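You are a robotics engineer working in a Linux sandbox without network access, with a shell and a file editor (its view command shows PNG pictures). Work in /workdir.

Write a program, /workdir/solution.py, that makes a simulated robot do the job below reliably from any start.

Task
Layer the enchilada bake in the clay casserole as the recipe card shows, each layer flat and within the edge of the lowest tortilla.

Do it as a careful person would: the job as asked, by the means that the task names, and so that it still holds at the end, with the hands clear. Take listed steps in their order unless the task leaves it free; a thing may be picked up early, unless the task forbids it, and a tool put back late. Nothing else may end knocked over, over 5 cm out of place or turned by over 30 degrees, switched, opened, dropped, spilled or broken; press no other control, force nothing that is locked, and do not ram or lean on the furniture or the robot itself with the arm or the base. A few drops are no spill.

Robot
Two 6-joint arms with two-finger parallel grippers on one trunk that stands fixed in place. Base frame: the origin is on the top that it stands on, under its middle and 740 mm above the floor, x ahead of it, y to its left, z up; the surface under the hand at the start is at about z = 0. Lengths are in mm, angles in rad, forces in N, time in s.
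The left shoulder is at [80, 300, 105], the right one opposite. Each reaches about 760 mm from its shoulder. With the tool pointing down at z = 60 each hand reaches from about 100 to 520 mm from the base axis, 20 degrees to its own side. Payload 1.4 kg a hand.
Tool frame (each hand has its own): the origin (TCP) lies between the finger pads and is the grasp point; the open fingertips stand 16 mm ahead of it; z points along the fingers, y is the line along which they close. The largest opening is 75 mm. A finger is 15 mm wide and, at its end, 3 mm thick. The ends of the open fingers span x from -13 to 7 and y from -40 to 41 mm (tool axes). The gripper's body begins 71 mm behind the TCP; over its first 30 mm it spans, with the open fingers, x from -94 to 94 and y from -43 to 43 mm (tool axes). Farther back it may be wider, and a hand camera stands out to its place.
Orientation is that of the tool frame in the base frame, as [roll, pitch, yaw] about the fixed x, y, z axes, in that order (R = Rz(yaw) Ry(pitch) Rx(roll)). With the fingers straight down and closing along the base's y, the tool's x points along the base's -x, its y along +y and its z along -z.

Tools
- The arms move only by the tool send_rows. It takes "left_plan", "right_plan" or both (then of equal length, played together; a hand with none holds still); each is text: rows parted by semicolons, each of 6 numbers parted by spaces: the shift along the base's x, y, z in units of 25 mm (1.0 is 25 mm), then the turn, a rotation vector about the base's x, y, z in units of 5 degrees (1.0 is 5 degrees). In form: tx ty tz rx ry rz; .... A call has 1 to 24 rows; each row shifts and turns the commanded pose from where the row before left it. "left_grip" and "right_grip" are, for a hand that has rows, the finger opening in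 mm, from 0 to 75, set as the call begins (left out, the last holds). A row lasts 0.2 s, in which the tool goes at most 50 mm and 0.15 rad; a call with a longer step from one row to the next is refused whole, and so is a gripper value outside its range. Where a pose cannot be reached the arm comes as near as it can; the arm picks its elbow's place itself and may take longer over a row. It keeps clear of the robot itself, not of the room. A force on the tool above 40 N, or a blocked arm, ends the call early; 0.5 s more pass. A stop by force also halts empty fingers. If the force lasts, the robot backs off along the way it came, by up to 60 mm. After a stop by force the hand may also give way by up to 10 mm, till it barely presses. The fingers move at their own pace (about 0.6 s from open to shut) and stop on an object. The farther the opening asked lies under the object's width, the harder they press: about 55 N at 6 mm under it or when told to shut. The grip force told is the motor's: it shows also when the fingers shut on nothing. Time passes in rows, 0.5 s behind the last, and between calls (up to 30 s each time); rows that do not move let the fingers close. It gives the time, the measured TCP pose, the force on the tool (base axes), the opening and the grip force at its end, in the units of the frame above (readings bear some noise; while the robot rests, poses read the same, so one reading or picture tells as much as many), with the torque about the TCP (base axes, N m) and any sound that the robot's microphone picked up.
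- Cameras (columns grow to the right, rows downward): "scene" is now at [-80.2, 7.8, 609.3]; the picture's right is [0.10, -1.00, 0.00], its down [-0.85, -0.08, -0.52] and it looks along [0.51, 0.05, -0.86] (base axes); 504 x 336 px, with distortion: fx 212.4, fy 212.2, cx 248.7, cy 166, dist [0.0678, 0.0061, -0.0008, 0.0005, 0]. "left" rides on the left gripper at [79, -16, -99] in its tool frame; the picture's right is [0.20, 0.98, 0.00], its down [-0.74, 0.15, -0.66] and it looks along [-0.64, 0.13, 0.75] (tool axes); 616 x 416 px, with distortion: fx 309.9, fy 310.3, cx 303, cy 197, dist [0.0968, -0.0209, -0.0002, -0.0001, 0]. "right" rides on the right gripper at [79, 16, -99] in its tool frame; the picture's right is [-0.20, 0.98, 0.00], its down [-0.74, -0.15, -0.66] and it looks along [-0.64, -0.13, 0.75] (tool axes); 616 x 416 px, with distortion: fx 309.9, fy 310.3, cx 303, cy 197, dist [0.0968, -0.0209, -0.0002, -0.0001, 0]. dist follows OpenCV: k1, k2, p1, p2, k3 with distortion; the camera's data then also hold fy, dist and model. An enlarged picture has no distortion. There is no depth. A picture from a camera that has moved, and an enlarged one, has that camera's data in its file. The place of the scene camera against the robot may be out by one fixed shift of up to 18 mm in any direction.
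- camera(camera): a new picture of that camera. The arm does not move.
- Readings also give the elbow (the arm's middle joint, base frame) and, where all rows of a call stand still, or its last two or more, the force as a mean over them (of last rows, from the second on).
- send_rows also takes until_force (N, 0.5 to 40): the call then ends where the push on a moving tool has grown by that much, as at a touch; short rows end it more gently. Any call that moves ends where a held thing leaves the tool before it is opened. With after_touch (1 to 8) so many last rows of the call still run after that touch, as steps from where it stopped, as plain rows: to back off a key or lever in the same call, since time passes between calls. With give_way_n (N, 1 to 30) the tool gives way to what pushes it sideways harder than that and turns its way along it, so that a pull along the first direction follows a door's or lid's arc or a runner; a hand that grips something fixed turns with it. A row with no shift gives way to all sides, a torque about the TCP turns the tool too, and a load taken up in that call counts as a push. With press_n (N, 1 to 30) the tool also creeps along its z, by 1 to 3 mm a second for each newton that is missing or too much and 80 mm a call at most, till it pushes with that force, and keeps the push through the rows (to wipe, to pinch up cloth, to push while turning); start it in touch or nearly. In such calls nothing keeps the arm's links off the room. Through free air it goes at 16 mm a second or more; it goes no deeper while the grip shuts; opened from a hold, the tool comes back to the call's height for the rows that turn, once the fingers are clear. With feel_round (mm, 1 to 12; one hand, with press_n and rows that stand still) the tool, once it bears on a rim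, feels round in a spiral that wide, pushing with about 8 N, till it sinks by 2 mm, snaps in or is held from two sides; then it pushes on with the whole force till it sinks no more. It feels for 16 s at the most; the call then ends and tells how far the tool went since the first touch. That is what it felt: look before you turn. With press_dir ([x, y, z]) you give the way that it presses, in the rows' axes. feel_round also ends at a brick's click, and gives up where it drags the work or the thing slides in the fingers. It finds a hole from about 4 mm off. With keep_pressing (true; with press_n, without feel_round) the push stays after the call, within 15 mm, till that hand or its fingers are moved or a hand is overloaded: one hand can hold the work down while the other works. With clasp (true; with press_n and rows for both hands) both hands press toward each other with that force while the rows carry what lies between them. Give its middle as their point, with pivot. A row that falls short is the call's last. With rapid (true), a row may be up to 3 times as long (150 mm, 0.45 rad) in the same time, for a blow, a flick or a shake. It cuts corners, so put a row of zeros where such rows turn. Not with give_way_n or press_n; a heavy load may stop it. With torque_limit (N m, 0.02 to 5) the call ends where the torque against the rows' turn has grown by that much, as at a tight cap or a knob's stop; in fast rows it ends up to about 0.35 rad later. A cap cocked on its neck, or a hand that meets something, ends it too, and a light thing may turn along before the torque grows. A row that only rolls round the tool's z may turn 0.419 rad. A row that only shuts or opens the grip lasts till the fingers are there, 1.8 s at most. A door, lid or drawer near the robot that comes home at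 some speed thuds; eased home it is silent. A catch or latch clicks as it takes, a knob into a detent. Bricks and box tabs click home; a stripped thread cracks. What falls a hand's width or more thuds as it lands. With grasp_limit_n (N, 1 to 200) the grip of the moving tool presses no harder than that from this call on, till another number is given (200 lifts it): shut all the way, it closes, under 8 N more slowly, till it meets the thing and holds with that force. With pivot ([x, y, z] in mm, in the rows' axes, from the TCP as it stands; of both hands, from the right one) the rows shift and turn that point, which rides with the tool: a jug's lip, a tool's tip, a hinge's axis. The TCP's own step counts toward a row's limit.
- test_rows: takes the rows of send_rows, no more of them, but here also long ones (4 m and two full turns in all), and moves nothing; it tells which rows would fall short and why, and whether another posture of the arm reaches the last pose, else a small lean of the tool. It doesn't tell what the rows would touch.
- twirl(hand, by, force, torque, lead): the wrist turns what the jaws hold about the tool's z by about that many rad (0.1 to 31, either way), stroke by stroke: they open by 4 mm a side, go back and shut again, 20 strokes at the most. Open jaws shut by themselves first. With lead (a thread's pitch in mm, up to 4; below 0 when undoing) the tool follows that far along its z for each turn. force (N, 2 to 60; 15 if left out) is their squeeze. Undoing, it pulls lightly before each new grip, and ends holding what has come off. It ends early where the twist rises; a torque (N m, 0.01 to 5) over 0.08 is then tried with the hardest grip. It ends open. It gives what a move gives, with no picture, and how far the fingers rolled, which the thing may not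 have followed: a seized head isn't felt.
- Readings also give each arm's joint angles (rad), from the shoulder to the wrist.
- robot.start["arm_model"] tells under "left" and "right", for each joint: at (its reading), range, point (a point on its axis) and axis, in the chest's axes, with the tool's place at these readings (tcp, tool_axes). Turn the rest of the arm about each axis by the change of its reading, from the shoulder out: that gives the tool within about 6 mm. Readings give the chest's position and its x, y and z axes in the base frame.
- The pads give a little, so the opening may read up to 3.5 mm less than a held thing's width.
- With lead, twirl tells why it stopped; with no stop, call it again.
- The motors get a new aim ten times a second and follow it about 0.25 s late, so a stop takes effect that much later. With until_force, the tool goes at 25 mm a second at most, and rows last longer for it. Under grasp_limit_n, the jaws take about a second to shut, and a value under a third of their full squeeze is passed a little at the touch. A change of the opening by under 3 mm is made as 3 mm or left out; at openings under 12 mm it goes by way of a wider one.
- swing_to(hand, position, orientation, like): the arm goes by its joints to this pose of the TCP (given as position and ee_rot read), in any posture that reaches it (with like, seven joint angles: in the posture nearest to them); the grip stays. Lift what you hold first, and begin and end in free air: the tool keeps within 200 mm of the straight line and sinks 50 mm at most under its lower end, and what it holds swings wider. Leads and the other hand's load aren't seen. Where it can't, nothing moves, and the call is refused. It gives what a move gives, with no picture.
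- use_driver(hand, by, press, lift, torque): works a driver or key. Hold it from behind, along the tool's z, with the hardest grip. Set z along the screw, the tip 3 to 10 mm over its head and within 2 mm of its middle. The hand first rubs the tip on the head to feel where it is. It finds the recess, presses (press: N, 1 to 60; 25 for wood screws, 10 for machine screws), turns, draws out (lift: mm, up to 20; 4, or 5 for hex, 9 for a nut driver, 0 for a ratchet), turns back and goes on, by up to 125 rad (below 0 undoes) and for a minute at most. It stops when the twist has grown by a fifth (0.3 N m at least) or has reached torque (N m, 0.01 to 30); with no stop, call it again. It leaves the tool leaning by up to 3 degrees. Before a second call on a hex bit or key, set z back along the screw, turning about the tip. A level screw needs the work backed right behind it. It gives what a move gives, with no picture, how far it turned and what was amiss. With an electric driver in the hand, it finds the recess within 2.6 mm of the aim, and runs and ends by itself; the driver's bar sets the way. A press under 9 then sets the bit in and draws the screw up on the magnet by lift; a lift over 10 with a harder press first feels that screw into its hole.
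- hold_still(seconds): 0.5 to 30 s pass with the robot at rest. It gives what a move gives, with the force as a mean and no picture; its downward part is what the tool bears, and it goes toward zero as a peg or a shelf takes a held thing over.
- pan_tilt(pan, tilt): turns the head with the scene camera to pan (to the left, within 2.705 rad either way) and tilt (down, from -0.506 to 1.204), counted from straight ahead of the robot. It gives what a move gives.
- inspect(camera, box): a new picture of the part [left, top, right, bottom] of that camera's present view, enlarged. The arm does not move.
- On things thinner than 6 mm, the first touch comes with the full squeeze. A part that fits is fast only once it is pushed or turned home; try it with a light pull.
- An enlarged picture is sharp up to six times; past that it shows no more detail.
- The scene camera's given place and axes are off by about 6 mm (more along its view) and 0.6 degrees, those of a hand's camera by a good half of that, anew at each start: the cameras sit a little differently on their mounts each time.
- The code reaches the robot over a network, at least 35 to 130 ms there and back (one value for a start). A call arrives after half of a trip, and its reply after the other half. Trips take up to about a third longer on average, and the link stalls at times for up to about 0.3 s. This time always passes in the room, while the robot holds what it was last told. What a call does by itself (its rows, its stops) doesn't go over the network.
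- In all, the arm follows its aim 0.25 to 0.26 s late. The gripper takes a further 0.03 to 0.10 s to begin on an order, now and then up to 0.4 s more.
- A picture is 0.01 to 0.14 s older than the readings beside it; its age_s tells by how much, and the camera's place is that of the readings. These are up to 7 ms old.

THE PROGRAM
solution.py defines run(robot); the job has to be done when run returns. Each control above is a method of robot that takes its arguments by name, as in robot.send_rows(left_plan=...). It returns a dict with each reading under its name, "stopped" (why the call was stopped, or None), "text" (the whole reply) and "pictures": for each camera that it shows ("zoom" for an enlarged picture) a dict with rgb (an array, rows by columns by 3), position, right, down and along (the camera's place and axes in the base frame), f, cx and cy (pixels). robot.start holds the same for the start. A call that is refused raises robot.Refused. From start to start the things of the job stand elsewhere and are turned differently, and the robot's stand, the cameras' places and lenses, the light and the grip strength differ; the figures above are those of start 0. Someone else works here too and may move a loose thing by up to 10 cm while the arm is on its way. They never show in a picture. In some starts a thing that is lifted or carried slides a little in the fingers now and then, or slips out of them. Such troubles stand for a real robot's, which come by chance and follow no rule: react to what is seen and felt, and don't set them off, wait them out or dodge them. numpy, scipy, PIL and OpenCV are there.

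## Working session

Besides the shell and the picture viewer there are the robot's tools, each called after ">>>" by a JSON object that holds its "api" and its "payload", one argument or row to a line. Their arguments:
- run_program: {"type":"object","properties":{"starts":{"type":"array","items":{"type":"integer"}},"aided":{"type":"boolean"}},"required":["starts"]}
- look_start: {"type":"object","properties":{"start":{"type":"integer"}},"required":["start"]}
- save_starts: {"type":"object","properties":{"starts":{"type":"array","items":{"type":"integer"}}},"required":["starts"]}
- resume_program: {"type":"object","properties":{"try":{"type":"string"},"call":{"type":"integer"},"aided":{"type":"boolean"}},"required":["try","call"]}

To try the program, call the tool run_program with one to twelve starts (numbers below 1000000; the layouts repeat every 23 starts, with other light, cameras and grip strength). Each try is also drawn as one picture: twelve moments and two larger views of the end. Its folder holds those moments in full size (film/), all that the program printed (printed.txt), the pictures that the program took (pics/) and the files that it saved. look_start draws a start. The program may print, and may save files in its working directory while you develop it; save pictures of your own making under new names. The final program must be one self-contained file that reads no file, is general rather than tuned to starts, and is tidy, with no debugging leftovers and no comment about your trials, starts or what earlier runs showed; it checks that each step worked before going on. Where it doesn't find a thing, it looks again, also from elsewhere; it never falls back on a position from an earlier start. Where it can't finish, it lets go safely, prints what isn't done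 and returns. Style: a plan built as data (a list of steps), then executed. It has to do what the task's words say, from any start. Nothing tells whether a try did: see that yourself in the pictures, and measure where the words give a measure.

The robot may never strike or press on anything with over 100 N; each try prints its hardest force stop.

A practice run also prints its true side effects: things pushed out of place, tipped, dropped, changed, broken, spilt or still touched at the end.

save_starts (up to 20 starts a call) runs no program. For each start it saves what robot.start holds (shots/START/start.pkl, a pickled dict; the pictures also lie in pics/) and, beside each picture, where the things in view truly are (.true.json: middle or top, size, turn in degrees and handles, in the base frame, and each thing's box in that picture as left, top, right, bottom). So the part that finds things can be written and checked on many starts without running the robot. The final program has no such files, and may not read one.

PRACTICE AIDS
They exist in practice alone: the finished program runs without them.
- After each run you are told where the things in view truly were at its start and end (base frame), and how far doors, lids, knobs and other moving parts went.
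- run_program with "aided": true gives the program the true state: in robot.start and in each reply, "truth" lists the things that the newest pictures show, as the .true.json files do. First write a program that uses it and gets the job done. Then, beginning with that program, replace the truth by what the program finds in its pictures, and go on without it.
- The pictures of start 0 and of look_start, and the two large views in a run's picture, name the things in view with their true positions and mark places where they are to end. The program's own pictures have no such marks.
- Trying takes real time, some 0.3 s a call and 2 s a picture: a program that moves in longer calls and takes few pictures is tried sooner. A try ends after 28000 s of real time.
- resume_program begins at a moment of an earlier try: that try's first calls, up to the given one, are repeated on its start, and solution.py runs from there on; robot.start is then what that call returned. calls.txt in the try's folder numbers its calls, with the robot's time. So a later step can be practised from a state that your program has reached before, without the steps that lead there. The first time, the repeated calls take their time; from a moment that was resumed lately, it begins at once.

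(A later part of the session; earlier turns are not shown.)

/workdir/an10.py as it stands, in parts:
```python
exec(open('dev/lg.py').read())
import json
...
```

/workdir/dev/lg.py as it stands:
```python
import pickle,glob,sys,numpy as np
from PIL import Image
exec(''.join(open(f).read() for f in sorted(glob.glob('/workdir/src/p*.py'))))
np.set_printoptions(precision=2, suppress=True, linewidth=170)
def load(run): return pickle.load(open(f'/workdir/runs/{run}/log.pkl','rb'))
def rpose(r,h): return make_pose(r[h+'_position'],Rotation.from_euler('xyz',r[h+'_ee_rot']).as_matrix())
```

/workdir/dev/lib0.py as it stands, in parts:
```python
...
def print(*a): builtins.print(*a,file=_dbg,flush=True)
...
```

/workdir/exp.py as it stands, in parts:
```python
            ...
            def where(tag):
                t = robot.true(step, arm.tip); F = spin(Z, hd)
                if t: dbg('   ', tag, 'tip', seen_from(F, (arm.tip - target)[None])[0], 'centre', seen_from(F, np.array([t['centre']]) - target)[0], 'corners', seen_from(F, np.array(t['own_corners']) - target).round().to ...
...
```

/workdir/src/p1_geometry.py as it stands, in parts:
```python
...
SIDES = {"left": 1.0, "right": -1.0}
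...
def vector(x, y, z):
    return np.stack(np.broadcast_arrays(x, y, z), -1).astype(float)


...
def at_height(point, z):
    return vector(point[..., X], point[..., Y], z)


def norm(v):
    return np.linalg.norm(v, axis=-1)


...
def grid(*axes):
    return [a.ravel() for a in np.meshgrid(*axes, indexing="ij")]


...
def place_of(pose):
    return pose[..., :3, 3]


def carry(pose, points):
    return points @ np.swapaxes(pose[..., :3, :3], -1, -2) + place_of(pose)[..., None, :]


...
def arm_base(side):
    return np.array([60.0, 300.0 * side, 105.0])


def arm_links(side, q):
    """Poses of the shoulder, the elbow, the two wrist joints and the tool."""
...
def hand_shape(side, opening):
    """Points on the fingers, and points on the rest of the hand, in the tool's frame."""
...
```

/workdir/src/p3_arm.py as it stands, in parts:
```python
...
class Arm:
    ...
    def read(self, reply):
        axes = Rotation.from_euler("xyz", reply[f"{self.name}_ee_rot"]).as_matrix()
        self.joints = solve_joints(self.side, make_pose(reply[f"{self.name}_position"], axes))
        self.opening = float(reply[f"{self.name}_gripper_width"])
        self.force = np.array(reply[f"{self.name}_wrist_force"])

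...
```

```bash
cd /workdir; cat > an11.py <<'E'
exec(open('dev/lg.py').read())
import collections,re
D=pickle.load(open('runs/012_start12/tests.pkl','rb'))
for d in D[:8]: print(d[0],d[2][:600],d[3]); print()
print(collections.Counter(re.sub(r'[-\d.]+','#',d[2])[:90] for d in D).most_common(12))
E
python3 an11.py
```

```text
left every row is in reach {'stopped': None, 'every row is in reach': '', 'truth': [{'name': 'sauced tortilla', 'centre': [296.0, 286.0, 19.0], 'corners': [[229.0, 276.0, 19.0], [288.0, 217.0, 19.0], [367.0, 285.0, 19.0], [286.0, 356.0, 19.0]], 'top_z': 19.0, 'own_corners': [[344.0, 237.0, 18.0], [346.0, 334.0, 19.0], [249.0, 337.0, 19.0], [246.0, 239.0, 19.0]], 'lies_open': 1.0}, {'name': 'sauced tortilla', 'centre': [300.0, 452.0, 19.0], 'corners': [[243.0, 413.0, 18.0], [323.0, 388.0, 19.0], [364.0, 481.0, 19.0], [266.0, 513.0, 19.0]], 'top_z': 19.0, 'own_corners': [[367.0, 434.0, 19.0], [319.0, 518.0, 19.0], [234.0, 471.0, 19.0], [282.0, 385.0, 19.0]], 'lies_open': 1.0}, {'name': 'sauced tortilla', 'centre': [446.0, 366.0, 19.0], 'corners': [[384.0, 340.0, 19.0], [473.0, 301.0, 19.0], [508.0, 399.0, 19.0], [407.0, 423.0, 19.0]], 'top_z': 19.0, 'own_corners': [[514.0, 384.0, 19.0], [428.0, 431.0, 19.0], [381.0, 347.0, 19.0], [465.0, 298.0, 19.0]], 'lies_open': 1.0}, {'name': 'cheese slice', 'centre': [266.0, -189.0, 19.0], 'corners': [[211.0, -180.0, 19.0], [263.0, -246.0, 19.0], [323.0, -185.0, 19.0], [256.0, -133.0, 19.0]], 'top_z': 19.0, 'own_corners': [[308.0, -226.0, 19.0], [303.0, -147.0, 19.0], [224.0, -152.0, 19.0], [229.0, -232.0, 19.0]], 'lies_open': 1.0}, {'name': 'cheese slice', 'centre': [275.0, -321.0, 19.0], 'corners': [[226.0, -347.0, 19.0], [289.0, -375.0, 19.0], [328.0, -300.0, 19.0], [248.0, -271.0, 19.0]], 'top_z': 19.0, 'own_corners':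 [[329.0, -337.0, 19.0], [292.0, -268.0, 19.0], [221.0, -305.0, 19.0], [259.0, -375.0, 19.0]], 'lies_open': 1.0}, {'name': 'cheese slice', 'centre': [284.0, -453.0, 19.0], 'corners': [[232.0, -468.0, 19.0], [300.0, -507.0, 19.0], [339.0, -437.0, 19.0], [262.0, -401.0, 19.0]], 'top_z': 19.0, 'own_corners': [[341.0, -446.0, 19.0], [278.0, -398.0, 19.0], [230.0, -459.0, 19.0], [291.0, -509.0, 19.0]], 'lies_open': 1.0}, {'name': 'mushroom slice', 'centre': [602.0, -250.0, 5.0], 'size': [39.0, 36.0, 10.0], 'yaw': -134.0, 'tilt': 0, 'foot_top_z': [0.0, 10.0]}, {'name': 'mushroom slice', 'centre': [505.0, -528.0, 5.0], 'size': [39.0, 36.0, 10.0], 'yaw': 131.0, 'tilt': 0, 'foot_top_z': [0.0, 10.0]}, {'name': 'mushroom slice', 'centre': [407.0, -513.0, 5.0], 'size': [39.0, 36.0, 10.0], 'yaw': -78.0, 'tilt': 0, 'foot_top_z': [0.0, 10.0]}, {'name': 'onion slice', 'centre': [475.0, -99.0, 5.0], 'size': [45.0, 22.0, 10.0], 'yaw': 175.0, 'tilt': 0, 'foot_top_z': [0.0, 10.0]}, {'name': 'onion slice', 'centre': [387.0, -188.0, 10.0], 'size': [45.0, 22.0, 10.0], 'yaw': -88.0, 'tilt': 14, 'foot_top_z': [0.0, 21.0]}, {'name': 'onion slice', 'centre': [433.0, -411.0, 13.0], 'size': [45.0, 22.0, 10.0], 'yaw': 174.0, 'tilt': 0, 'foot_top_z': [8.0, 18.0]}, {'name': 'jalapeno ring', 'centre': [453.0, 82.0, 5.0], 'size': [28.0, 28.0, 10.0], 'yaw': -26.0, 'tilt': 0, 'foot_top_z': [0.0, 10.0]}, {'name': 'jalapeno ring', 'centre': [477.0, -253.0, 13.0], 'size': [28.0, 28.0, 10.0], 'yaw': -107.0, 'tilt': 0, 'foot_top_z': [8.0, 18.0]}, {'name': 'jalapeno ring', 'centre': [649.0, -344.0, 5.0], 'size': [28.0, 28.0, 10.0], 'yaw': 61.0, 'tilt': 0, 'foot_top_z': [0.0, 10.0]}, {'name': 'clay casserole', 'centre': [302.0, 25.0, 22.0], 'size': [200.0, 200.0, 43.0], 'yaw': -90.0, 'tilt': 0, 'foot_top_z': [0.0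, 43.0]}], 'pictures': {}}

right every row is in reach {'stopped': None, 'every row is in reach': '', 'truth': [{'name': 'sauced tortilla', 'centre': [296.0, 286.0, 19.0], 'corners': [[229.0, 276.0, 19.0], [288.0, 217.0, 19.0], [367.0, 285.0, 19.0], [286.0, 356.0, 19.0]], 'top_z': 19.0, 'own_corners': [[344.0, 237.0, 18.0], [346.0, 334.0, 19.0], [249.0, 337.0, 19.0], [246.0, 239.0, 19.0]], 'lies_open': 1.0}, {'name': 'sauced tortilla', 'centre': [300.0, 452.0, 19.0], 'corners': [[243.0, 413.0, 18.0], [323.0, 388.0, 19.0], [364.0, 481.0, 19.0], [266.0, 513.0, 19.0]], 'top_z': 19.0, 'own_corners': [[367.0, 434.0, 19.0], [319.0, 518.0, 19.0], [234.0, 471.0, 19.0], [282.0, 385.0, 19.0]], 'lies_open': 1.0}, {'name': 'sauced tortilla', 'centre': [446.0, 366.0, 19.0], 'corners': [[384.0, 340.0, 19.0], [473.0, 301.0, 19.0], [508.0, 399.0, 19.0], [407.0, 423.0, 19.0]], 'top_z': 19.0, 'own_corners': [[514.0, 384.0, 19.0], [428.0, 431.0, 19.0], [381.0, 347.0, 19.0], [465.0, 298.0, 19.0]], 'lies_open': 1.0}, {'name': 'cheese slice', 'centre': [266.0, -189.0, 19.0], 'corners': [[211.0, -180.0, 19.0], [263.0, -246.0, 19.0], [323.0, -185.0, 19.0], [256.0, -133.0, 19.0]], 'top_z': 19.0, 'own_corners': [[308.0, -226.0, 19.0], [303.0, -147.0, 19.0], [224.0, -152.0, 19.0], [229.0, -232.0, 19.0]], 'lies_open': 1.0}, {'name': 'cheese slice', 'centre': [275.0, -321.0, 19.0], 'corners': [[226.0, -347.0, 19.0], [289.0, -375.0, 19.0], [328.0, -300.0, 19.0], [248.0, -271.0, 19.0]], 'top_z': 19.0, 'own_corners': [[329.0, -337.0, 19.0], [292.0, -268.0, 19.0], [221.0, -305.0, 19.0], [259.0, -375.0, 19.0]], 'lies_open': 1.0}, {'name': 'cheese slice', 'centre': [284.0, -453.0, 19.0], 'corners': [[232.0, -468.0, 19.0], [300.0, -507.0, 19.0], [339.0, -437.0, 19.0], [262.0, -401.0, 19.0]], 'top_z': 19.0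, 'own_corners': [[341.0, -446.0, 19.0], [278.0, -398.0, 19.0], [230.0, -459.0, 19.0], [291.0, -509.0, 19.0]], 'lies_open': 1.0}, {'name': 'mushroom slice', 'centre': [602.0, -250.0, 5.0], 'size': [39.0, 36.0, 10.0], 'yaw': -134.0, 'tilt': 0, 'foot_top_z': [0.0, 10.0]}, {'name': 'mushroom slice', 'centre': [505.0, -528.0, 5.0], 'size': [39.0, 36.0, 10.0], 'yaw': 131.0, 'tilt': 0, 'foot_top_z': [0.0, 10.0]}, {'name': 'mushroom slice', 'centre': [407.0, -513.0, 5.0], 'size': [39.0, 36.0, 10.0], 'yaw': -78.0, 'tilt': 0, 'foot_top_z': [0.0, 10.0]}, {'name': 'onion slice', 'centre': [475.0, -99.0, 5.0], 'size': [45.0, 22.0, 10.0], 'yaw': 175.0, 'tilt': 0, 'foot_top_z': [0.0, 10.0]}, {'name': 'onion slice', 'centre': [387.0, -188.0, 10.0], 'size': [45.0, 22.0, 10.0], 'yaw': -88.0, 'tilt': 14, 'foot_top_z': [0.0, 21.0]}, {'name': 'onion slice', 'centre': [433.0, -411.0, 13.0], 'size': [45.0, 22.0, 10.0], 'yaw': 174.0, 'tilt': 0, 'foot_top_z': [8.0, 18.0]}, {'name': 'jalapeno ring', 'centre': [453.0, 82.0, 5.0], 'size': [28.0, 28.0, 10.0], 'yaw': -26.0, 'tilt': 0, 'foot_top_z': [0.0, 10.0]}, {'name': 'jalapeno ring', 'centre': [477.0, -253.0, 13.0], 'size': [28.0, 28.0, 10.0], 'yaw': -107.0, 'tilt': 0, 'foot_top_z': [8.0, 18.0]}, {'name': 'jalapeno ring', 'centre': [649.0, -344.0, 5.0], 'size': [28.0, 28.0, 10.0], 'yaw': 61.0, 'tilt': 0, 'foot_top_z': [0.0, 10.0]}, {'name': 'clay casserole', 'centre': [302.0, 25.0, 22.0], 'size': [200.0, 200.0, 43.0], 'yaw': -90.0, 'tilt': 0, 'foot_top_z': [0.0, 43.0]}], 'pictures': {}}

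right every row is in reach {'stopped': None, 'every row is in reach': '', 'truth': [{'name': 'sauced tortilla', 'centre': [296.0, 286.0, 19.0], 'corners': [[229.0, 276.0, 19.0], [288.0, 217.0, 19.0], [367.0, 285.0, 19.0], [286.0, 356.0, 19.0]], 'top_z': 19.0, 'own_corners': [[344.0, 237.0, 18.0], [346.0, 334.0, 19.0], [249.0, 337.0, 19.0], [246.0, 239.0, 19.0]], 'lies_open': 1.0}, {'name': 'sauced tortilla', 'centre': [300.0, 452.0, 19.0], 'corners': [[243.0, 413.0, 18.0], [323.0, 388.0, 19.0], [364.0, 481.0, 19.0], [266.0, 513.0, 19.0]], 'top_z': 19.0, 'own_corners': [[367.0, 434.0, 19.0], [319.0, 518.0, 19.0], [234.0, 471.0, 19.0], [282.0, 385.0, 19.0]], 'lies_open': 1.0}, {'name': 'sauced tortilla', 'centre': [446.0, 366.0, 19.0], 'corners': [[384.0, 340.0, 19.0], [473.0, 301.0, 19.0], [508.0, 399.0, 19.0], [407.0, 423.0, 19.0]], 'top_z': 19.0, 'own_corners': [[514.0, 384.0, 19.0], [428.0, 431.0, 19.0], [381.0, 347.0, 19.0], [465.0, 298.0, 19.0]], 'lies_open': 1.0}, {'name': 'cheese slice', 'centre': [266.0, -189.0, 19.0], 'corners': [[211.0, -180.0, 19.0], [263.0, -246.0, 19.0], [323.0, -185.0, 19.0], [256.0, -133.0, 19.0]], 'top_z': 19.0, 'own_corners': [[308.0, -226.0, 19.0], [303.0, -147.0, 19.0], [224.0, -152.0, 19.0], [229.0, -232.0, 19.0]], 'lies_open': 1.0}, {'name': 'cheese slice', 'centre': [275.0, -321.0, 19.0], 'corners': [[226.0, -347.0, 19.0], [289.0, -375.0, 19.0], [328.0, -300.0, 19.0], [248.0, -271.0, 19.0]], 'top_z': 19.0, 'own_corners': [[329.0, -337.0, 19.0], [292.0, -268.0, 19.0], [221.0, -305.0, 19.0], [259.0, -375.0, 19.0]], 'lies_open': 1.0}, {'name': 'cheese slice', 'centre': [284.0, -453.0, 19.0], 'corners': [[232.0, -468.0, 19.0], [300.0, -507.0, 19.0], [339.0, -437.0, 19.0], [262.0, -401.0, 19.0]], 'top_z': 19.0, 'own_corners': [[341.0, -446.0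, 19.0], [278.0, -398.0, 19.0], [230.0, -459.0, 19.0], [291.0, -509.0, 19.0]], 'lies_open': 1.0}, {'name': 'mushroom slice', 'centre': [602.0, -250.0, 5.0], 'size': [39.0, 36.0, 10.0], 'yaw': -134.0, 'tilt': 0, 'foot_top_z': [0.0, 10.0]}, {'name': 'mushroom slice', 'centre': [505.0, -528.0, 5.0], 'size': [39.0, 36.0, 10.0], 'yaw': 131.0, 'tilt': 0, 'foot_top_z': [0.0, 10.0]}, {'name': 'mushroom slice', 'centre': [407.0, -513.0, 5.0], 'size': [39.0, 36.0, 10.0], 'yaw': -78.0, 'tilt': 0, 'foot_top_z': [0.0, 10.0]}, {'name': 'onion slice', 'centre': [475.0, -99.0, 5.0], 'size': [45.0, 22.0, 10.0], 'yaw': 175.0, 'tilt': 0, 'foot_top_z': [0.0, 10.0]}, {'name': 'onion slice', 'centre': [387.0, -188.0, 10.0], 'size': [45.0, 22.0, 10.0], 'yaw': -88.0, 'tilt': 14, 'foot_top_z': [0.0, 21.0]}, {'name': 'onion slice', 'centre': [433.0, -411.0, 13.0], 'size': [45.0, 22.0, 10.0], 'yaw': 174.0, 'tilt': 0, 'foot_top_z': [8.0, 18.0]}, {'name': 'jalapeno ring', 'centre': [453.0, 82.0, 5.0], 'size': [28.0, 28.0, 10.0], 'yaw': -26.0, 'tilt': 0, 'foot_top_z': [0.0, 10.0]}, {'name': 'jalapeno ring', 'centre': [477.0, -253.0, 13.0], 'size': [28.0, 28.0, 10.0], 'yaw': -107.0, 'tilt': 0, 'foot_top_z': [8.0, 18.0]}, {'name': 'jalapeno ring', 'centre': [649.0, -344.0, 5.0], 'size': [28.0, 28.0, 10.0], 'yaw': 61.0, 'tilt': 0, 'foot_top_z': [0.0, 10.0]}, {'name': 'clay casserole', 'centre': [302.0, 25.0, 22.0], 'size': [200.0, 200.0, 43.0], 'yaw': -90.0, 'tilt': 0, 'foot_top_z': [0.0, 43.0]}], 'pictures': {}}

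left every row is in reach {'stopped': None, 'every row is in reach': '', 'truth': [{'name': 'sauced tortilla', 'centre': [296.0, 286.0, 19.0], 'corners': [[229.0, 276.0, 19.0], [288.0, 217.0, 19.0], [367.0, 285.0, 19.0], [286.0, 356.0, 19.0]], 'top_z': 19.0, 'own_corners': [[344.0, 237.0, 18.0], [346.0, 334.0, 19.0], [249.0, 337.0, 19.0], [246.0, 239.0, 19.0]], 'lies_open': 1.0}, {'name': 'sauced tortilla', 'centre': [300.0, 452.0, 19.0], 'corners': [[243.0, 413.0, 18.0], [323.0, 388.0, 19.0], [364.0, 481.0, 19.0], [266.0, 513.0, 19.0]], 'top_z': 19.0, 'own_corners': [[367.0, 434.0, 19.0], [319.0, 518.0, 19.0], [234.0, 471.0, 19.0], [282.0, 385.0, 19.0]], 'lies_open': 1.0}, {'name': 'sauced tortilla', 'centre': [446.0, 366.0, 19.0], 'corners': [[384.0, 340.0, 19.0], [473.0, 301.0, 19.0], [508.0, 399.0, 19.0], [407.0, 423.0, 19.0]], 'top_z': 19.0, 'own_corners': [[514.0, 384.0, 19.0], [428.0, 431.0, 19.0], [381.0, 347.0, 19.0], [465.0, 298.0, 19.0]], 'lies_open': 1.0}, {'name': 'cheese slice', 'centre': [266.0, -189.0, 19.0], 'corners': [[211.0, -180.0, 19.0], [263.0, -246.0, 19.0], [323.0, -185.0, 19.0], [256.0, -133.0, 19.0]], 'top_z': 19.0, 'own_corners': [[308.0, -226.0, 19.0], [303.0, -147.0, 19.0], [224.0, -152.0, 19.0], [229.0, -232.0, 19.0]], 'lies_open': 1.0}, {'name': 'cheese slice', 'centre': [275.0, -321.0, 19.0], 'corners': [[226.0, -347.0, 19.0], [289.0, -375.0, 19.0], [328.0, -300.0, 19.0], [248.0, -271.0, 19.0]], 'top_z': 19.0, 'own_corners': [[329.0, -337.0, 19.0], [292.0, -268.0, 19.0], [221.0, -305.0, 19.0], [259.0, -375.0, 19.0]], 'lies_open': 1.0}, {'name': 'cheese slice', 'centre': [284.0, -453.0, 19.0], 'corners': [[232.0, -468.0, 19.0], [300.0, -507.0, 19.0], [339.0, -437.0, 19.0], [262.0, -401.0, 19.0]], 'top_z': 19.0, 'own_corners': [[341.0, -446.0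, 19.0], [278.0, -398.0, 19.0], [230.0, -459.0, 19.0], [291.0, -509.0, 19.0]], 'lies_open': 1.0}, {'name': 'mushroom slice', 'centre': [602.0, -250.0, 5.0], 'size': [39.0, 36.0, 10.0], 'yaw': -134.0, 'tilt': 0, 'foot_top_z': [0.0, 10.0]}, {'name': 'mushroom slice', 'centre': [505.0, -528.0, 5.0], 'size': [39.0, 36.0, 10.0], 'yaw': 131.0, 'tilt': 0, 'foot_top_z': [0.0, 10.0]}, {'name': 'mushroom slice', 'centre': [407.0, -513.0, 5.0], 'size': [39.0, 36.0, 10.0], 'yaw': -78.0, 'tilt': 0, 'foot_top_z': [0.0, 10.0]}, {'name': 'onion slice', 'centre': [475.0, -99.0, 5.0], 'size': [45.0, 22.0, 10.0], 'yaw': 175.0, 'tilt': 0, 'foot_top_z': [0.0, 10.0]}, {'name': 'onion slice', 'centre': [387.0, -188.0, 10.0], 'size': [45.0, 22.0, 10.0], 'yaw': -88.0, 'tilt': 14, 'foot_top_z': [0.0, 21.0]}, {'name': 'onion slice', 'centre': [433.0, -411.0, 13.0], 'size': [45.0, 22.0, 10.0], 'yaw': 174.0, 'tilt': 0, 'foot_top_z': [8.0, 18.0]}, {'name': 'jalapeno ring', 'centre': [453.0, 82.0, 5.0], 'size': [28.0, 28.0, 10.0], 'yaw': -26.0, 'tilt': 0, 'foot_top_z': [0.0, 10.0]}, {'name': 'jalapeno ring', 'centre': [477.0, -253.0, 13.0], 'size': [28.0, 28.0, 10.0], 'yaw': -107.0, 'tilt': 0, 'foot_top_z': [8.0, 18.0]}, {'name': 'jalapeno ring', 'centre': [649.0, -344.0, 5.0], 'size': [28.0, 28.0, 10.0], 'yaw': 61.0, 'tilt': 0, 'foot_top_z': [0.0, 10.0]}, {'name': 'clay casserole', 'centre': [302.0, 25.0, 22.0], 'size': [200.0, 200.0, 43.0], 'yaw': -90.0, 'tilt': 0, 'foot_top_z': [0.0, 43.0]}], 'pictures': {}}

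right every row is in reach {'stopped': None, 'every row is in reach': '', 'truth': [{'name': 'sauced tortilla', 'centre': [296.0, 286.0, 19.0], 'corners': [[229.0, 276.0, 19.0], [288.0, 217.0, 19.0], [367.0, 285.0, 19.0], [286.0, 356.0, 19.0]], 'top_z': 19.0, 'own_corners': [[344.0, 237.0, 18.0], [346.0, 334.0, 19.0], [249.0, 337.0, 19.0], [246.0, 239.0, 19.0]], 'lies_open': 1.0}, {'name': 'sauced tortilla', 'centre': [300.0, 452.0, 19.0], 'corners': [[243.0, 413.0, 18.0], [323.0, 388.0, 19.0], [364.0, 481.0, 19.0], [266.0, 513.0, 19.0]], 'top_z': 19.0, 'own_corners': [[367.0, 434.0, 19.0], [319.0, 518.0, 19.0], [234.0, 471.0, 19.0], [282.0, 385.0, 19.0]], 'lies_open': 1.0}, {'name': 'sauced tortilla', 'centre': [446.0, 366.0, 19.0], 'corners': [[384.0, 340.0, 19.0], [473.0, 301.0, 19.0], [508.0, 399.0, 19.0], [407.0, 423.0, 19.0]], 'top_z': 19.0, 'own_corners': [[514.0, 384.0, 19.0], [428.0, 431.0, 19.0], [381.0, 347.0, 19.0], [465.0, 298.0, 19.0]], 'lies_open': 1.0}, {'name': 'cheese slice', 'centre': [266.0, -189.0, 19.0], 'corners': [[211.0, -180.0, 19.0], [263.0, -246.0, 19.0], [323.0, -185.0, 19.0], [256.0, -133.0, 19.0]], 'top_z': 19.0, 'own_corners': [[308.0, -226.0, 19.0], [303.0, -147.0, 19.0], [224.0, -152.0, 19.0], [229.0, -232.0, 19.0]], 'lies_open': 1.0}, {'name': 'cheese slice', 'centre': [275.0, -321.0, 19.0], 'corners': [[226.0, -347.0, 19.0], [289.0, -375.0, 19.0], [328.0, -300.0, 19.0], [248.0, -271.0, 19.0]], 'top_z': 19.0, 'own_corners': [[329.0, -337.0, 19.0], [292.0, -268.0, 19.0], [221.0, -305.0, 19.0], [259.0, -375.0, 19.0]], 'lies_open': 1.0}, {'name': 'cheese slice', 'centre': [284.0, -453.0, 19.0], 'corners': [[232.0, -468.0, 19.0], [300.0, -507.0, 19.0], [339.0, -437.0, 19.0], [262.0, -401.0, 19.0]], 'top_z': 19.0, 'own_corners': [[341.0, -446.0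, 19.0], [278.0, -398.0, 19.0], [230.0, -459.0, 19.0], [291.0, -509.0, 19.0]], 'lies_open': 1.0}, {'name': 'mushroom slice', 'centre': [602.0, -250.0, 5.0], 'size': [39.0, 36.0, 10.0], 'yaw': -134.0, 'tilt': 0, 'foot_top_z': [0.0, 10.0]}, {'name': 'mushroom slice', 'centre': [505.0, -528.0, 5.0], 'size': [39.0, 36.0, 10.0], 'yaw': 131.0, 'tilt': 0, 'foot_top_z': [0.0, 10.0]}, {'name': 'mushroom slice', 'centre': [407.0, -513.0, 5.0], 'size': [39.0, 36.0, 10.0], 'yaw': -78.0, 'tilt': 0, 'foot_top_z': [0.0, 10.0]}, {'name': 'onion slice', 'centre': [475.0, -99.0, 5.0], 'size': [45.0, 22.0, 10.0], 'yaw': 175.0, 'tilt': 0, 'foot_top_z': [0.0, 10.0]}, {'name': 'onion slice', 'centre': [387.0, -188.0, 10.0], 'size': [45.0, 22.0, 10.0], 'yaw': -88.0, 'tilt': 14, 'foot_top_z': [0.0, 21.0]}, {'name': 'onion slice', 'centre': [433.0, -411.0, 13.0], 'size': [45.0, 22.0, 10.0], 'yaw': 174.0, 'tilt': 0, 'foot_top_z': [8.0, 18.0]}, {'name': 'jalapeno ring', 'centre': [453.0, 82.0, 5.0], 'size': [28.0, 28.0, 10.0], 'yaw': -26.0, 'tilt': 0, 'foot_top_z': [0.0, 10.0]}, {'name': 'jalapeno ring', 'centre': [477.0, -253.0, 13.0], 'size': [28.0, 28.0, 10.0], 'yaw': -107.0, 'tilt': 0, 'foot_top_z': [8.0, 18.0]}, {'name': 'jalapeno ring', 'centre': [649.0, -344.0, 5.0], 'size': [28.0, 28.0, 10.0], 'yaw': 61.0, 'tilt': 0, 'foot_top_z': [0.0, 10.0]}, {'name': 'clay casserole', 'centre': [302.0, 25.0, 22.0], 'size': [200.0, 200.0, 43.0], 'yaw': -90.0, 'tilt': 0, 'foot_top_z': [0.0, 43.0]}], 'pictures': {}}

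right every row is in reach {'stopped': None, 'every row is in reach': '', 'truth': [{'name': 'sauced tortilla', 'centre': [296.0, 286.0, 19.0], 'corners': [[229.0, 276.0, 19.0], [288.0, 217.0, 19.0], [367.0, 285.0, 19.0], [286.0, 356.0, 19.0]], 'top_z': 19.0, 'own_corners': [[344.0, 237.0, 18.0], [346.0, 334.0, 19.0], [249.0, 337.0, 19.0], [246.0, 239.0, 19.0]], 'lies_open': 1.0}, {'name': 'sauced tortilla', 'centre': [300.0, 452.0, 19.0], 'corners': [[243.0, 413.0, 18.0], [323.0, 388.0, 19.0], [364.0, 481.0, 19.0], [266.0, 513.0, 19.0]], 'top_z': 19.0, 'own_corners': [[367.0, 434.0, 19.0], [319.0, 518.0, 19.0], [234.0, 471.0, 19.0], [282.0, 385.0, 19.0]], 'lies_open': 1.0}, {'name': 'sauced tortilla', 'centre': [446.0, 366.0, 19.0], 'corners': [[384.0, 340.0, 19.0], [473.0, 301.0, 19.0], [508.0, 399.0, 19.0], [407.0, 423.0, 19.0]], 'top_z': 19.0, 'own_corners': [[514.0, 384.0, 19.0], [428.0, 431.0, 19.0], [381.0, 347.0, 19.0], [465.0, 298.0, 19.0]], 'lies_open': 1.0}, {'name': 'cheese slice', 'centre': [266.0, -189.0, 19.0], 'corners': [[211.0, -180.0, 19.0], [263.0, -246.0, 19.0], [323.0, -185.0, 19.0], [256.0, -133.0, 19.0]], 'top_z': 19.0, 'own_corners': [[308.0, -226.0, 19.0], [303.0, -147.0, 19.0], [224.0, -152.0, 19.0], [229.0, -232.0, 19.0]], 'lies_open': 1.0}, {'name': 'cheese slice', 'centre': [275.0, -321.0, 19.0], 'corners': [[226.0, -347.0, 19.0], [289.0, -375.0, 19.0], [328.0, -300.0, 19.0], [248.0, -271.0, 19.0]], 'top_z': 19.0, 'own_corners': [[329.0, -337.0, 19.0], [292.0, -268.0, 19.0], [221.0, -305.0, 19.0], [259.0, -375.0, 19.0]], 'lies_open': 1.0}, {'name': 'cheese slice', 'centre': [284.0, -453.0, 19.0], 'corners': [[232.0, -468.0, 19.0], [300.0, -507.0, 19.0], [339.0, -437.0, 19.0], [262.0, -401.0, 19.0]], 'top_z': 19.0, 'own_corners': [[341.0, -446.0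, 19.0], [278.0, -398.0, 19.0], [230.0, -459.0, 19.0], [291.0, -509.0, 19.0]], 'lies_open': 1.0}, {'name': 'mushroom slice', 'centre': [602.0, -250.0, 5.0], 'size': [39.0, 36.0, 10.0], 'yaw': -134.0, 'tilt': 0, 'foot_top_z': [0.0, 10.0]}, {'name': 'mushroom slice', 'centre': [505.0, -528.0, 5.0], 'size': [39.0, 36.0, 10.0], 'yaw': 131.0, 'tilt': 0, 'foot_top_z': [0.0, 10.0]}, {'name': 'mushroom slice', 'centre': [407.0, -513.0, 5.0], 'size': [39.0, 36.0, 10.0], 'yaw': -78.0, 'tilt': 0, 'foot_top_z': [0.0, 10.0]}, {'name': 'onion slice', 'centre': [475.0, -99.0, 5.0], 'size': [45.0, 22.0, 10.0], 'yaw': 175.0, 'tilt': 0, 'foot_top_z': [0.0, 10.0]}, {'name': 'onion slice', 'centre': [387.0, -188.0, 10.0], 'size': [45.0, 22.0, 10.0], 'yaw': -88.0, 'tilt': 14, 'foot_top_z': [0.0, 21.0]}, {'name': 'onion slice', 'centre': [433.0, -411.0, 13.0], 'size': [45.0, 22.0, 10.0], 'yaw': 174.0, 'tilt': 0, 'foot_top_z': [8.0, 18.0]}, {'name': 'jalapeno ring', 'centre': [453.0, 82.0, 5.0], 'size': [28.0, 28.0, 10.0], 'yaw': -26.0, 'tilt': 0, 'foot_top_z': [0.0, 10.0]}, {'name': 'jalapeno ring', 'centre': [477.0, -253.0, 13.0], 'size': [28.0, 28.0, 10.0], 'yaw': -107.0, 'tilt': 0, 'foot_top_z': [8.0, 18.0]}, {'name': 'jalapeno ring', 'centre': [649.0, -344.0, 5.0], 'size': [28.0, 28.0, 10.0], 'yaw': 61.0, 'tilt': 0, 'foot_top_z': [0.0, 10.0]}, {'name': 'clay casserole', 'centre': [302.0, 25.0, 22.0], 'size': [200.0, 200.0, 43.0], 'yaw': -90.0, 'tilt': 0, 'foot_top_z': [0.0, 43.0]}], 'pictures': {}}

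left left hand would fall short: row 17, 18, 19, 20, 21, 22, 23, 24 (row 17: the arm would meet the robot's body; short by 8.0 mm and 0.017 rad; no clear posture reaches the last pose from here) {'stopped': None, 'left hand would fall short': "row 17, 18, 19, 20, 21, 22, 23, 24 (row 17: the arm would meet the robot's body; short by 8.0 mm and 0.017 rad; no clear posture reaches the last pose from here)", 'truth': [{'name': 'sauced tortilla', 'centre': [296.0, 286.0, 19.0], 'corners': [[229.0, 276.0, 19.0], [288.0, 217.0, 19.0], [367.0, 285.0, 19.0], [286.0, 356.0, 19.0]], 'top_z': 19.0, 'own_corners': [[344.0, 237.0, 18.0], [346.0, 334.0, 19.0], [249.0, 337.0, 19.0], [246.0, 239.0, 19.0]], 'lies_open': 1.0}, {'name': 'sauced tortilla', 'centre': [300.0, 452.0, 19.0], 'corners': [[243.0, 413.0, 18.0], [323.0, 388.0, 19.0], [364.0, 481.0, 19.0], [266.0, 513.0, 19.0]], 'top_z': 19.0, 'own_corners': [[367.0, 434.0, 19.0], [319.0, 518.0, 19.0], [234.0, 471.0, 19.0], [282.0, 385.0, 19.0]], 'lies_open': 1.0}, {'name': 'sauced tortilla', 'centre': [446.0, 366.0, 19.0], 'corners': [[384.0, 340.0, 19.0], [473.0, 301.0, 19.0], [508.0, 399.0, 19.0], [407.0, 423.0, 19.0]], 'top_z': 19.0, 'own_corners': [[514.0, 384.0, 19.0], [428.0, 431.0, 19.0], [381.0, 347.0, 19.0], [465.0, 298.0, 19.0]], 'lies_open': 1.0}, {'name': 'cheese slice', 'centre': [266.0, -189.0, 19.0], 'corners': [[211.0, -180.0, 19.0], [263.0, -246.0, 19.0], [323.0, -185.0, 19.0], [256.0, -133.0, 19.0]], 'top_z': 19.0, 'own_corners': [[308.0, -226.0, 19.0], [303.0, -147.0, 19.0], [224.0, -152.0, 19.0], [229.0, -232.0, 19.0]], 'lies_open': 1.0}, {'name': 'cheese slice', 'centre': [275.0, -321.0, 19.0], 'corners': [[226.0, -347.0, 19.0], [289.0, -375.0, 19.0], [328.0, -300.0, 19.0], [248.0, -271.0, 19.0]], 'top_z': 19.0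, 'own_corners': [[329.0, -337.0, 19.0], [292.0, -268.0, 19.0], [221.0, -305.0, 19.0], [259.0, -375.0, 19.0]], 'lies_open': 1.0}, {'name': 'cheese slice', 'centre': [284.0, -453.0, 19.0], 'corners': [[232.0, -468.0, 19.0], [300.0, -507.0, 19.0], [339.0, -437.0, 19.0], [262.0, -401.0, 19.0]], 'top_z': 19.0, 'own_corners': [[341.0, -446.0, 19.0], [278.0, -398.0, 19.0], [230.0, -459.0, 19.0], [291.0, -509.0, 19.0]], 'lies_open': 1.0}, {'name': 'mushroom slice', 'centre': [602.0, -250.0, 5.0], 'size': [39.0, 36.0, 10.0], 'yaw': -134.0, 'tilt': 0, 'foot_top_z': [0.0, 10.0]}, {'name': 'mushroom slice', 'centre': [505.0, -528.0, 5.0], 'size': [39.0, 36.0, 10.0], 'yaw': 131.0, 'tilt': 0, 'foot_top_z': [0.0, 10.0]}, {'name': 'mushroom slice', 'centre': [407.0, -513.0, 5.0], 'size': [39.0, 36.0, 10.0], 'yaw': -78.0, 'tilt': 0, 'foot_top_z': [0.0, 10.0]}, {'name': 'onion slice', 'centre': [475.0, -99.0, 5.0], 'size': [45.0, 22.0, 10.0], 'yaw': 175.0, 'tilt': 0, 'foot_top_z': [0.0, 10.0]}, {'name': 'onion slice', 'centre': [387.0, -188.0, 10.0], 'size': [45.0, 22.0, 10.0], 'yaw': -88.0, 'tilt': 14, 'foot_top_z': [0.0, 21.0]}, {'name': 'onion slice', 'centre': [433.0, -411.0, 13.0], 'size': [45.0, 22.0, 10.0], 'yaw': 174.0, 'tilt': 0, 'foot_top_z': [8.0, 18.0]}, {'name': 'jalapeno ring', 'centre': [453.0, 82.0, 5.0], 'size': [28.0, 28.0, 10.0], 'yaw': -26.0, 'tilt': 0, 'foot_top_z': [0.0, 10.0]}, {'name': 'jalapeno ring', 'centre': [477.0, -253.0, 13.0], 'size': [28.0, 28.0, 10.0], 'yaw': -107.0, 'tilt': 0, 'foot_top_z': [8.0, 18.0]}, {'name': 'jalapeno ring', 'centre': [649.0, -344.0, 5.0], 'size': [28.0, 28.0, 10.0], 'yaw': 61.0, 'tilt': 0, 'foot_top_z': [0.0, 10.0]}, {'name': 'clay casserole', 'centre': [302.0, 25.0, 22.0], 'size': [200.0, 200.0, 43.0], 'yaw': -90.0, 'tilt': 0, 'foot_top_z':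 [0.0, 43.0]}], 'pictures': {}}

right right hand would fall short: row 16, 17, 18, 19, 20, 21, 22, 23, 24 (row 16: the arm would meet the robot's body; short by 4.0 mm and 0.035 rad; no clear posture reaches the last pose from here; it does with the tool turned by [-0.192, 0.471, -0.14] rad about the base axes) {'stopped': None, 'right hand would fall short': "row 16, 17, 18, 19, 20, 21, 22, 23, 24 (row 16: the arm would meet the robot's body; short by 4.0 mm and 0.035 rad; no clear posture reaches the last pose from here; it does with the tool turned by [-0.192, 0.471, -0.14] rad about the base axes)", 'truth': [{'name': 'sauced tortilla', 'centre': [296.0, 286.0, 19.0], 'corners': [[229.0, 276.0, 19.0], [288.0, 217.0, 19.0], [367.0, 285.0, 19.0], [286.0, 356.0, 19.0]], 'top_z': 19.0, 'own_corners': [[344.0, 237.0, 18.0], [346.0, 334.0, 19.0], [249.0, 337.0, 19.0], [246.0, 239.0, 19.0]], 'lies_open': 1.0}, {'name': 'sauced tortilla', 'centre': [300.0, 452.0, 19.0], 'corners': [[243.0, 413.0, 18.0], [323.0, 388.0, 19.0], [364.0, 481.0, 19.0], [266.0, 513.0, 19.0]], 'top_z': 19.0, 'own_corners': [[367.0, 434.0, 19.0], [319.0, 518.0, 19.0], [234.0, 471.0, 19.0], [282.0, 385.0, 19.0]], 'lies_open': 1.0}, {'name': 'sauced tortilla', 'centre': [446.0, 366.0, 19.0], 'corners': [[384.0, 340.0, 19.0], [473.0, 301.0, 19.0], [508.0, 399.0, 19.0], [407.0, 423.0, 19.0]], 'top_z': 19.0, 'own_corners': [[514.0, 384.0, 19.0], [428.0, 431.0, 19.0], [381.0, 347.0, 19.0], [465.0, 298.0, 19.0]], 'lies_open': 1.0}, {'name': 'cheese slice', 'centre': [266.0, -189.0, 19.0], 'corners': [[211.0, -180.0, 19.0], [263.0, -246.0, 19.0], [323.0, -185.0, 19.0], [256.0, -133.0, 19.0]], 'top_z': 19.0, 'own_corners': [[308.0, -226.0, 19.0], [303.0, -147.0, 19.0], [224.0, -152.0, 19.0], [229.0, -232.0,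 19.0]], 'lies_open': 1.0}, {'name': 'cheese slice', 'centre': [275.0, -321.0, 19.0], 'corners': [[226.0, -347.0, 19.0], [289.0, -375.0, 19.0], [328.0, -300.0, 19.0], [248.0, -271.0, 19.0]], 'top_z': 19.0, 'own_corners': [[329.0, -337.0, 19.0], [292.0, -268.0, 19.0], [221.0, -305.0, 19.0], [259.0, -375.0, 19.0]], 'lies_open': 1.0}, {'name': 'cheese slice', 'centre': [284.0, -453.0, 19.0], 'corners': [[232.0, -468.0, 19.0], [300.0, -507.0, 19.0], [339.0, -437.0, 19.0], [262.0, -401.0, 19.0]], 'top_z': 19.0, 'own_corners': [[341.0, -446.0, 19.0], [278.0, -398.0, 19.0], [230.0, -459.0, 19.0], [291.0, -509.0, 19.0]], 'lies_open': 1.0}, {'name': 'mushroom slice', 'centre': [602.0, -250.0, 5.0], 'size': [39.0, 36.0, 10.0], 'yaw': -134.0, 'tilt': 0, 'foot_top_z': [0.0, 10.0]}, {'name': 'mushroom slice', 'centre': [505.0, -528.0, 5.0], 'size': [39.0, 36.0, 10.0], 'yaw': 131.0, 'tilt': 0, 'foot_top_z': [0.0, 10.0]}, {'name': 'mushroom slice', 'centre': [407.0, -513.0, 5.0], 'size': [39.0, 36.0, 10.0], 'yaw': -78.0, 'tilt': 0, 'foot_top_z': [0.0, 10.0]}, {'name': 'onion slice', 'centre': [475.0, -99.0, 5.0], 'size': [45.0, 22.0, 10.0], 'yaw': 175.0, 'tilt': 0, 'foot_top_z': [0.0, 10.0]}, {'name': 'onion slice', 'centre': [387.0, -188.0, 10.0], 'size': [45.0, 22.0, 10.0], 'yaw': -88.0, 'tilt': 14, 'foot_top_z': [0.0, 21.0]}, {'name': 'onion slice', 'centre': [433.0, -411.0, 13.0], 'size': [45.0, 22.0, 10.0], 'yaw': 174.0, 'tilt': 0, 'foot_top_z': [8.0, 18.0]}, {'name': 'jalapeno ring', 'centre': [453.0, 82.0, 5.0], 'size': [28.0, 28.0, 10.0], 'yaw': -26.0, 'tilt': 0, 'foot_top_z': [0.0, 10.0]}, {'name': 'jalapeno ring', 'centre': [477.0, -253.0, 13.0], 'size': [28.0, 28.0, 10.0], 'yaw': -107.0, 'tilt': 0, 'foot_top_z': [8.0, 18.0]}, {'name': 'jalapeno ring', 'centre': [649.0, -344.0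, 5.0], 'size': [28.0, 28.0, 10.0], 'yaw': 61.0, 'tilt': 0, 'foot_top_z': [0.0, 10.0]}, {'name': 'clay casserole', 'centre': [302.0, 25.0, 22.0], 'size': [200.0, 200.0, 43.0], 'yaw': -90.0, 'tilt': 0, 'foot_top_z': [0.0, 43.0]}], 'pictures': {}}

[('every row is in reach', 266), ('right hand would fall short: row #, #, #, #, #, #, #, #, # (row #: the arm would meet the ', 16), ("right hand would fall short: row #, #, #, # (row #: the arm would meet the robot's body; s", 15), ("right hand would fall short: row #, #, #, #, #, #, # (row #: the arm would meet the robot'", 14), ("right hand would fall short: row #, #, #, #, #, # (row #: the arm would meet the robot's b", 11), ("right hand would fall short: row #, #, #, #, # (row #: the arm would meet the robot's body", 10), ("left hand would fall short: row #, # (row #: the arm would meet the robot's body; short by", 8), ("right hand would fall short: row #, # (row #: the arm would meet the robot's body; short b", 8), ("right hand would fall short: row #, #, # (row #: the arm would meet the robot's body; shor", 8), ('right hand would fall short: row #, #, #, #, #, #, #, # (row #: the arm would meet the rob', 7), ('right hand would fall short: row #, #, #, #, #, #, #, #, #, # (row #: the arm would meet t', 7), ("left hand would fall short: row #, #, #, #, # (row #: the arm would meet the robot's body;", 6)]
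```

```bash
cd /workdir; cat > an11.py <<'E'
exec(open('dev/lg.py').read())
import re
from scipy.optimize import minimize
D=pickle.load(open('runs/012_start12/tests.pkl','rb'))
S=[]
for h,Q,t,_ in D:
    m=re.search(r'\(row (\d+): ([^;]*);',t)
    if not m: S+= [(SIDES[h],Q[24],0),(SIDES[h],Q[20],0)]
    elif 'body' in m[2]: k=int(m[1]); S+=[(SIDES[h],Q[k-1],0),(SIDES[h],Q[k],1)]+([(SIDES[h],Q[k+2],1)] if k<22 else [])
    else: print(t[:150])
y=np.array([s[2] for s in S]); print(len(y),y.sum())
def segd(p,a,b):
    t=np.clip((p-a)@(b-a)/((b-a)@(b-a)),0,1); return norm(p-a-t[:,None]*(b-a))
def feats(par):
    F=[]
    for side,q,_ in S:
        L=arm_links(side,q); b=arm_base(side)
        ax=carry(L[4],vector(-44,0,np.arange(-170,-50,15.)))
        sl=carry(L[4],vector(np.arange(-95,10,15.),0,-75))
        cam=carry(L[4],vector(np.array([60.,85]),-16*side,-110))
        kn=carry(L[4],vector(*grid([-45,5.],[-61,61.],[-50.])))
        fi=carry(L[4],vector(*grid([0.],[-38,38.],[-10.,15])))
        F.append([[segd(p,at_height(b,0),at_height(b,par[0])).min(),segd(p,place_of(L[0]),place_of(L[1])).min()] for p in (ax,sl,cam,kn,fi)])
    return np.array(F).reshape(len(S),-1)
F=feats([105])
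def loss(r):
    c=(F-r).min(1); return np.log1p(np.exp(np.where(y,c,-c)/3)).sum()
best=min((minimize(loss,np.random.default_rng(s).uniform(50,100,10),method='Powell') for s in range(12)),key=lambda r:r.fun)
print(best.fun,best.x.reshape(5,2)); c=(F-best.x).min(1); print('free',np.percentile(c[y==0],[0,1,5,25]),'hit',np.percentile(c[y==1],[75,95,99,100]), np.bincount((F-best.x).argmin(1)[y==1],minlength=10))
# wall contacts
for q in ([-0.29,0.45,1.4,0.83,1.28,1.08],[-0.33,0.31,1.63,0.94,1.02,0.76],[-0.26,0.82,0.81,1.09,1.07,0.88],[-0.4,0.9,0.83,1.2,1.56,0.34]):
    L=arm_links(-1,np.array(q)); f,b=hand_shape(-1,56); print([place_of(l).round() for l in L[1:]], carry(L[4],b)[:,1].min())
E
python3 an11.py
```

```text
960 274
239.18414487367554 [[19.28  1.78]
 [80.16 84.98]
 [81.18 54.06]
 [56.96 50.62]
 [51.33  8.33]]
free [-14.93  -9.12  -1.01  10.35] hit [-1.95  5.03 30.43 37.91] [  0   0   0  16 137  52   0  69   0   0]
[array([ 189., -339.,  343.]), array([ 431., -411.,  333.]), array([ 462., -420.,  267.]), array([ 532., -352.,  125.])] -473.556054624579
[array([ 155., -333.,  356.]), array([ 392., -414.,  324.]), array([ 410., -420.,  252.]), array([ 448., -314.,  123.])] -456.44088948412184
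[array([ 266., -355.,  285.]), array([ 506., -419.,  331.]), array([ 535., -426.,  263.]), array([ 590., -327.,  133.])] -467.50537065310766
[array([ 269., -388.,  269.]), array([ 500., -486.,  290.]), array([ 515., -492.,  217.]), array([ 516., -475.,   46.])] -574.8478598816997
```

```bash
cd /workdir; cat >> an11.py <<'E'
print()
for i in np.argsort(-c*y)[:14]:
    side,q,_=S[i]; L=arm_links(side,q); print(round(c[i]),side,q,[place_of(l).round() for l in L[1:]],carry(L[4],vector([85.],0,-110)).round())
print()
for i in np.argsort(c*(1-y))[:6]:
    side,q,_=S[i]; L=arm_links(side,q); print(round(c[i]),(F-best.x)[i].argmin(),side,q,[place_of(l).round() for l in L[1:]],carry(L[4],vector([85.],0,-110)).round())
E
python3 an11.py | tail -22
```

```text
38 -1.0 [ 1.48 -0.44  2.7   0.21  2.33  0.06] [array([  52., -393.,  344.]), array([  72., -166.,  236.]), array([  76., -120.,  178.]), array([192., -88.,  55.])] [[ 103. -194.   61.]]
37 -1.0 [ 1.18 -0.05  2.44  0.93  2.4   0.87] [array([  62., -295.,  369.]), array([143., -99., 231.]), array([ 138., -111.,  158.]), array([ 210., -197.,   28.])] [[  76. -195.   64.]]
35 -1.0 [-0.86 -0.5   2.77  0.19  2.02 -0.54] [array([  -9., -220.,  337.]), array([ 138., -391.,  224.]), array([ 168., -426.,  166.]), array([ 136., -530.,   33.])] [[  57. -426.   80.]]
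29 -1.0 [ 1.29 -0.06  2.5   0.9   2.48  0.95] [array([  61., -297.,  368.]), array([ 117., -101.,  220.]), array([ 113., -115.,  147.]), array([ 204., -194.,   24.])] [[  67. -203.   47.]]
9 -1.0 [ 0.32 -0.96  2.59  1.05  1.14  0.41] [array([-127., -363.,  256.]), array([ 109., -284.,  301.]), array([ 140., -273.,  235.]), array([ 140., -183.,   88.])] [[  30. -236.  155.]]
9 -1.0 [-0.68 -0.89  2.71  1.07  0.73 -1.46] [array([ -85., -184.,  270.]), array([ 112., -342.,  269.]), array([ 126., -353.,  197.]), array([ 210., -299.,   57.])] [[ 114. -399.   65.]]
8 -1.0 [-1.39 -0.98  2.65  0.98  1.19  0.47] [array([  24., -104.,  253.]), array([  69., -350.,  287.]), array([  76., -384.,  222.]), array([ 161., -404.,   74.])] [[ 133. -285.  141.]]
6 -1.0 [-0.07 -0.27  2.32  1.09  1.13 -0.32] [array([  11., -297.,  360.]), array([ 255., -313.,  298.]), array([ 254., -313.,  224.]), array([ 215., -252.,   68.])] [[ 131. -318.  157.]]
6 -1.0 [ 0.75 -1.12  2.65  1.01  1.4  -1.25] [array([ -99., -449.,  219.]), array([  78., -283.,  289.]), array([ 109., -254.,  228.]), array([ 179., -205.,   79.])] [[ 192. -328.  142.]]
6 -1.0 [-0.41 -0.3   2.33  1.08  1.14 -0.25] [array([   8., -277.,  358.]), array([ 233., -375.,  301.]), array([ 235., -376.,  227.]), array([ 223., -307.,   70.])] [[ 119. -332.  160.]]
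6 -1.0 [ 0.31 -0.33  2.34  1.04  1.17 -0.29] [array([  -2., -320.,  355.]), array([ 233., -244.,  306.]), array([ 240., -242.,  232.]), array([ 197., -200.,   71.])] [[ 132. -289.  155.]]
6 -1.0 [ 0.69 -1.02  2.57  1.03  1.41 -1.14] [array([ -98., -429.,  244.]), array([  91., -275.,  307.]), array([ 121., -250.,  244.]), array([ 186., -213.,   89.])] [[ 183. -337.  153.]]
5 1.0 [-0.51 -0.31  2.34  1.26  1.08 -0.67] [array([  8., 271., 357.]), array([223., 390., 302.]), array([213., 385., 228.]), array([189., 310.,  76.])] [[ 93. 369. 157.]]
5 -1.0 [ 0.17 -0.09  2.34  1.1   1.04 -0.57] [array([  56., -301.,  368.]), array([ 281., -263.,  260.]), array([ 265., -265.,  188.]), array([ 187., -214.,   43.])] [[ 149. -317.  128.]]

-15 3 1.0 [ 1.36 -0.97  2.52  1.31  2.1   0.88] [array([ 19., 493., 255.]), array([ 70., 255., 319.]), array([ 74., 235., 248.]), array([131., 229.,  86.])] [[  7. 274. 131.]]
-14 4 -1.0 [-0.66 -0.93  2.45  1.01  1.67  0.21] [array([ -91., -183.,  264.]), array([ 100., -331.,  335.]), array([ 134., -357.,  274.]), array([ 176., -398.,  113.])] [[  91. -297.  154.]]
-13 4 -1.0 [-0.33 -0.5   2.55  0.88  1.23  0.1 ] [array([ -41., -265.,  337.]), array([ 191., -345.,  278.]), array([ 206., -350.,  206.]), array([ 216., -291.,   44.])] [[ 107. -284.  131.]]
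-12 3 1.0 [ 0.44 -1.07  2.49  1.42  2.21  1.11] [array([-132.,  389.,  232.]), array([ 79., 291., 329.]), array([ 99., 282., 258.]), array([153., 331., 103.])] [[ 56. 237. 132.]]
-12 4 -1.0 [-0.37 -0.78  2.49  1.11  1.43  0.15] [array([ -94., -240.,  293.]), array([ 140., -331.,  317.]), array([ 162., -340.,  247.]), array([ 183., -315.,   78.])] [[  74. -277.  157.]]
-12 4 1.0 [-0.29 -0.11  2.57  1.08  2.31  0.89] [array([ 52., 298., 368.]), array([244., 355., 214.]), array([216., 347., 146.]), array([112., 406.,  22.])] [[114. 279.  77.]]
```

```bash
cd /workdir; python3 - <<'E'
s=open('an11.py').read().split("def feats")[0]
s+='''
F=[]
for side,q,_ in S:
    L=arm_links(side,q); b=arm_base(side); f,body=hand_shape(side,60); p=carry(L[4],np.r_[f,body])
    F.append([segd(p,at_height(b,0),at_height(b,105)).min(),segd(p,place_of(L[0]),place_of(L[1])).min(),segd(p,at_height(b,0)-[0,80,0],at_height(b,0)+[0,80,0]).min(), segd(p,vector(0,0,0),vector(-80,0,600)).min()])
F=np.array(F)
def loss(r):
    c=(F-r).min(1); return np.log1p(np.exp(np.where(y,c,-c)/3)).sum()
best=min((minimize(loss,np.random.default_rng(s).uniform(30,90,4),method='Powell') for s in range(12)),key=lambda r:r.fun)
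print(best.fun,best.x); c=(F-best.x).min(1); print('free',np.percentile(c[y==0],[0,1,5,25]),'hit',np.percentile(c[y==1],[50,75,95,99,100]), np.bincount((F-best.x).argmin(1)[y==1],minlength=4))
for i in np.argsort(-c*y)[:8]: print(c[i].round(),F[i],S[i][1])
print(F[y==0].min(0))
'''
open('an12.py','w').write(s)
E
python3 an12.py
```

```text
960 274
260.9795839416437 [  61.8    29.11   51.49 -224.48]
free [-21.87 -10.58  -2.77  10.91] hit [-8.02 -1.25  6.36 10.93 11.86] [238  32   4   0]
12.0 [ 73.65  57.73 104.05 146.12] [ 0.72 -0.85  2.58  1.05  1.81  1.28]
11.0 [ 73.01  53.02  73.62 378.83] [-1.36 -0.65  2.49  1.25  1.1  -1.64]
11.0 [ 72.85  55.13 123.11 321.07] [-0.48 -0.91  2.55  1.09  1.29 -1.28]
11.0 [ 72.67  54.96  73.57 342.41] [-0.91 -0.69  2.6   1.13  1.22 -1.74]
10.0 [ 72.01  52.03 106.96 281.47] [-0.31 -0.69  2.51  1.12  1.82  1.15]
10.0 [ 71.73  52.27  76.08 363.69] [-1.25 -0.71  2.52  1.11  1.27 -1.06]
10.0 [ 71.37  53.42  97.52 174.04] [ 1.02 -0.9   2.46  1.17  1.42 -1.09]
10.0 [ 71.31  51.35 108.31 299.51] [-0.46 -0.6   2.46  1.31  1.12 -1.69]
[39.93 25.14 51.01 38.46]
```

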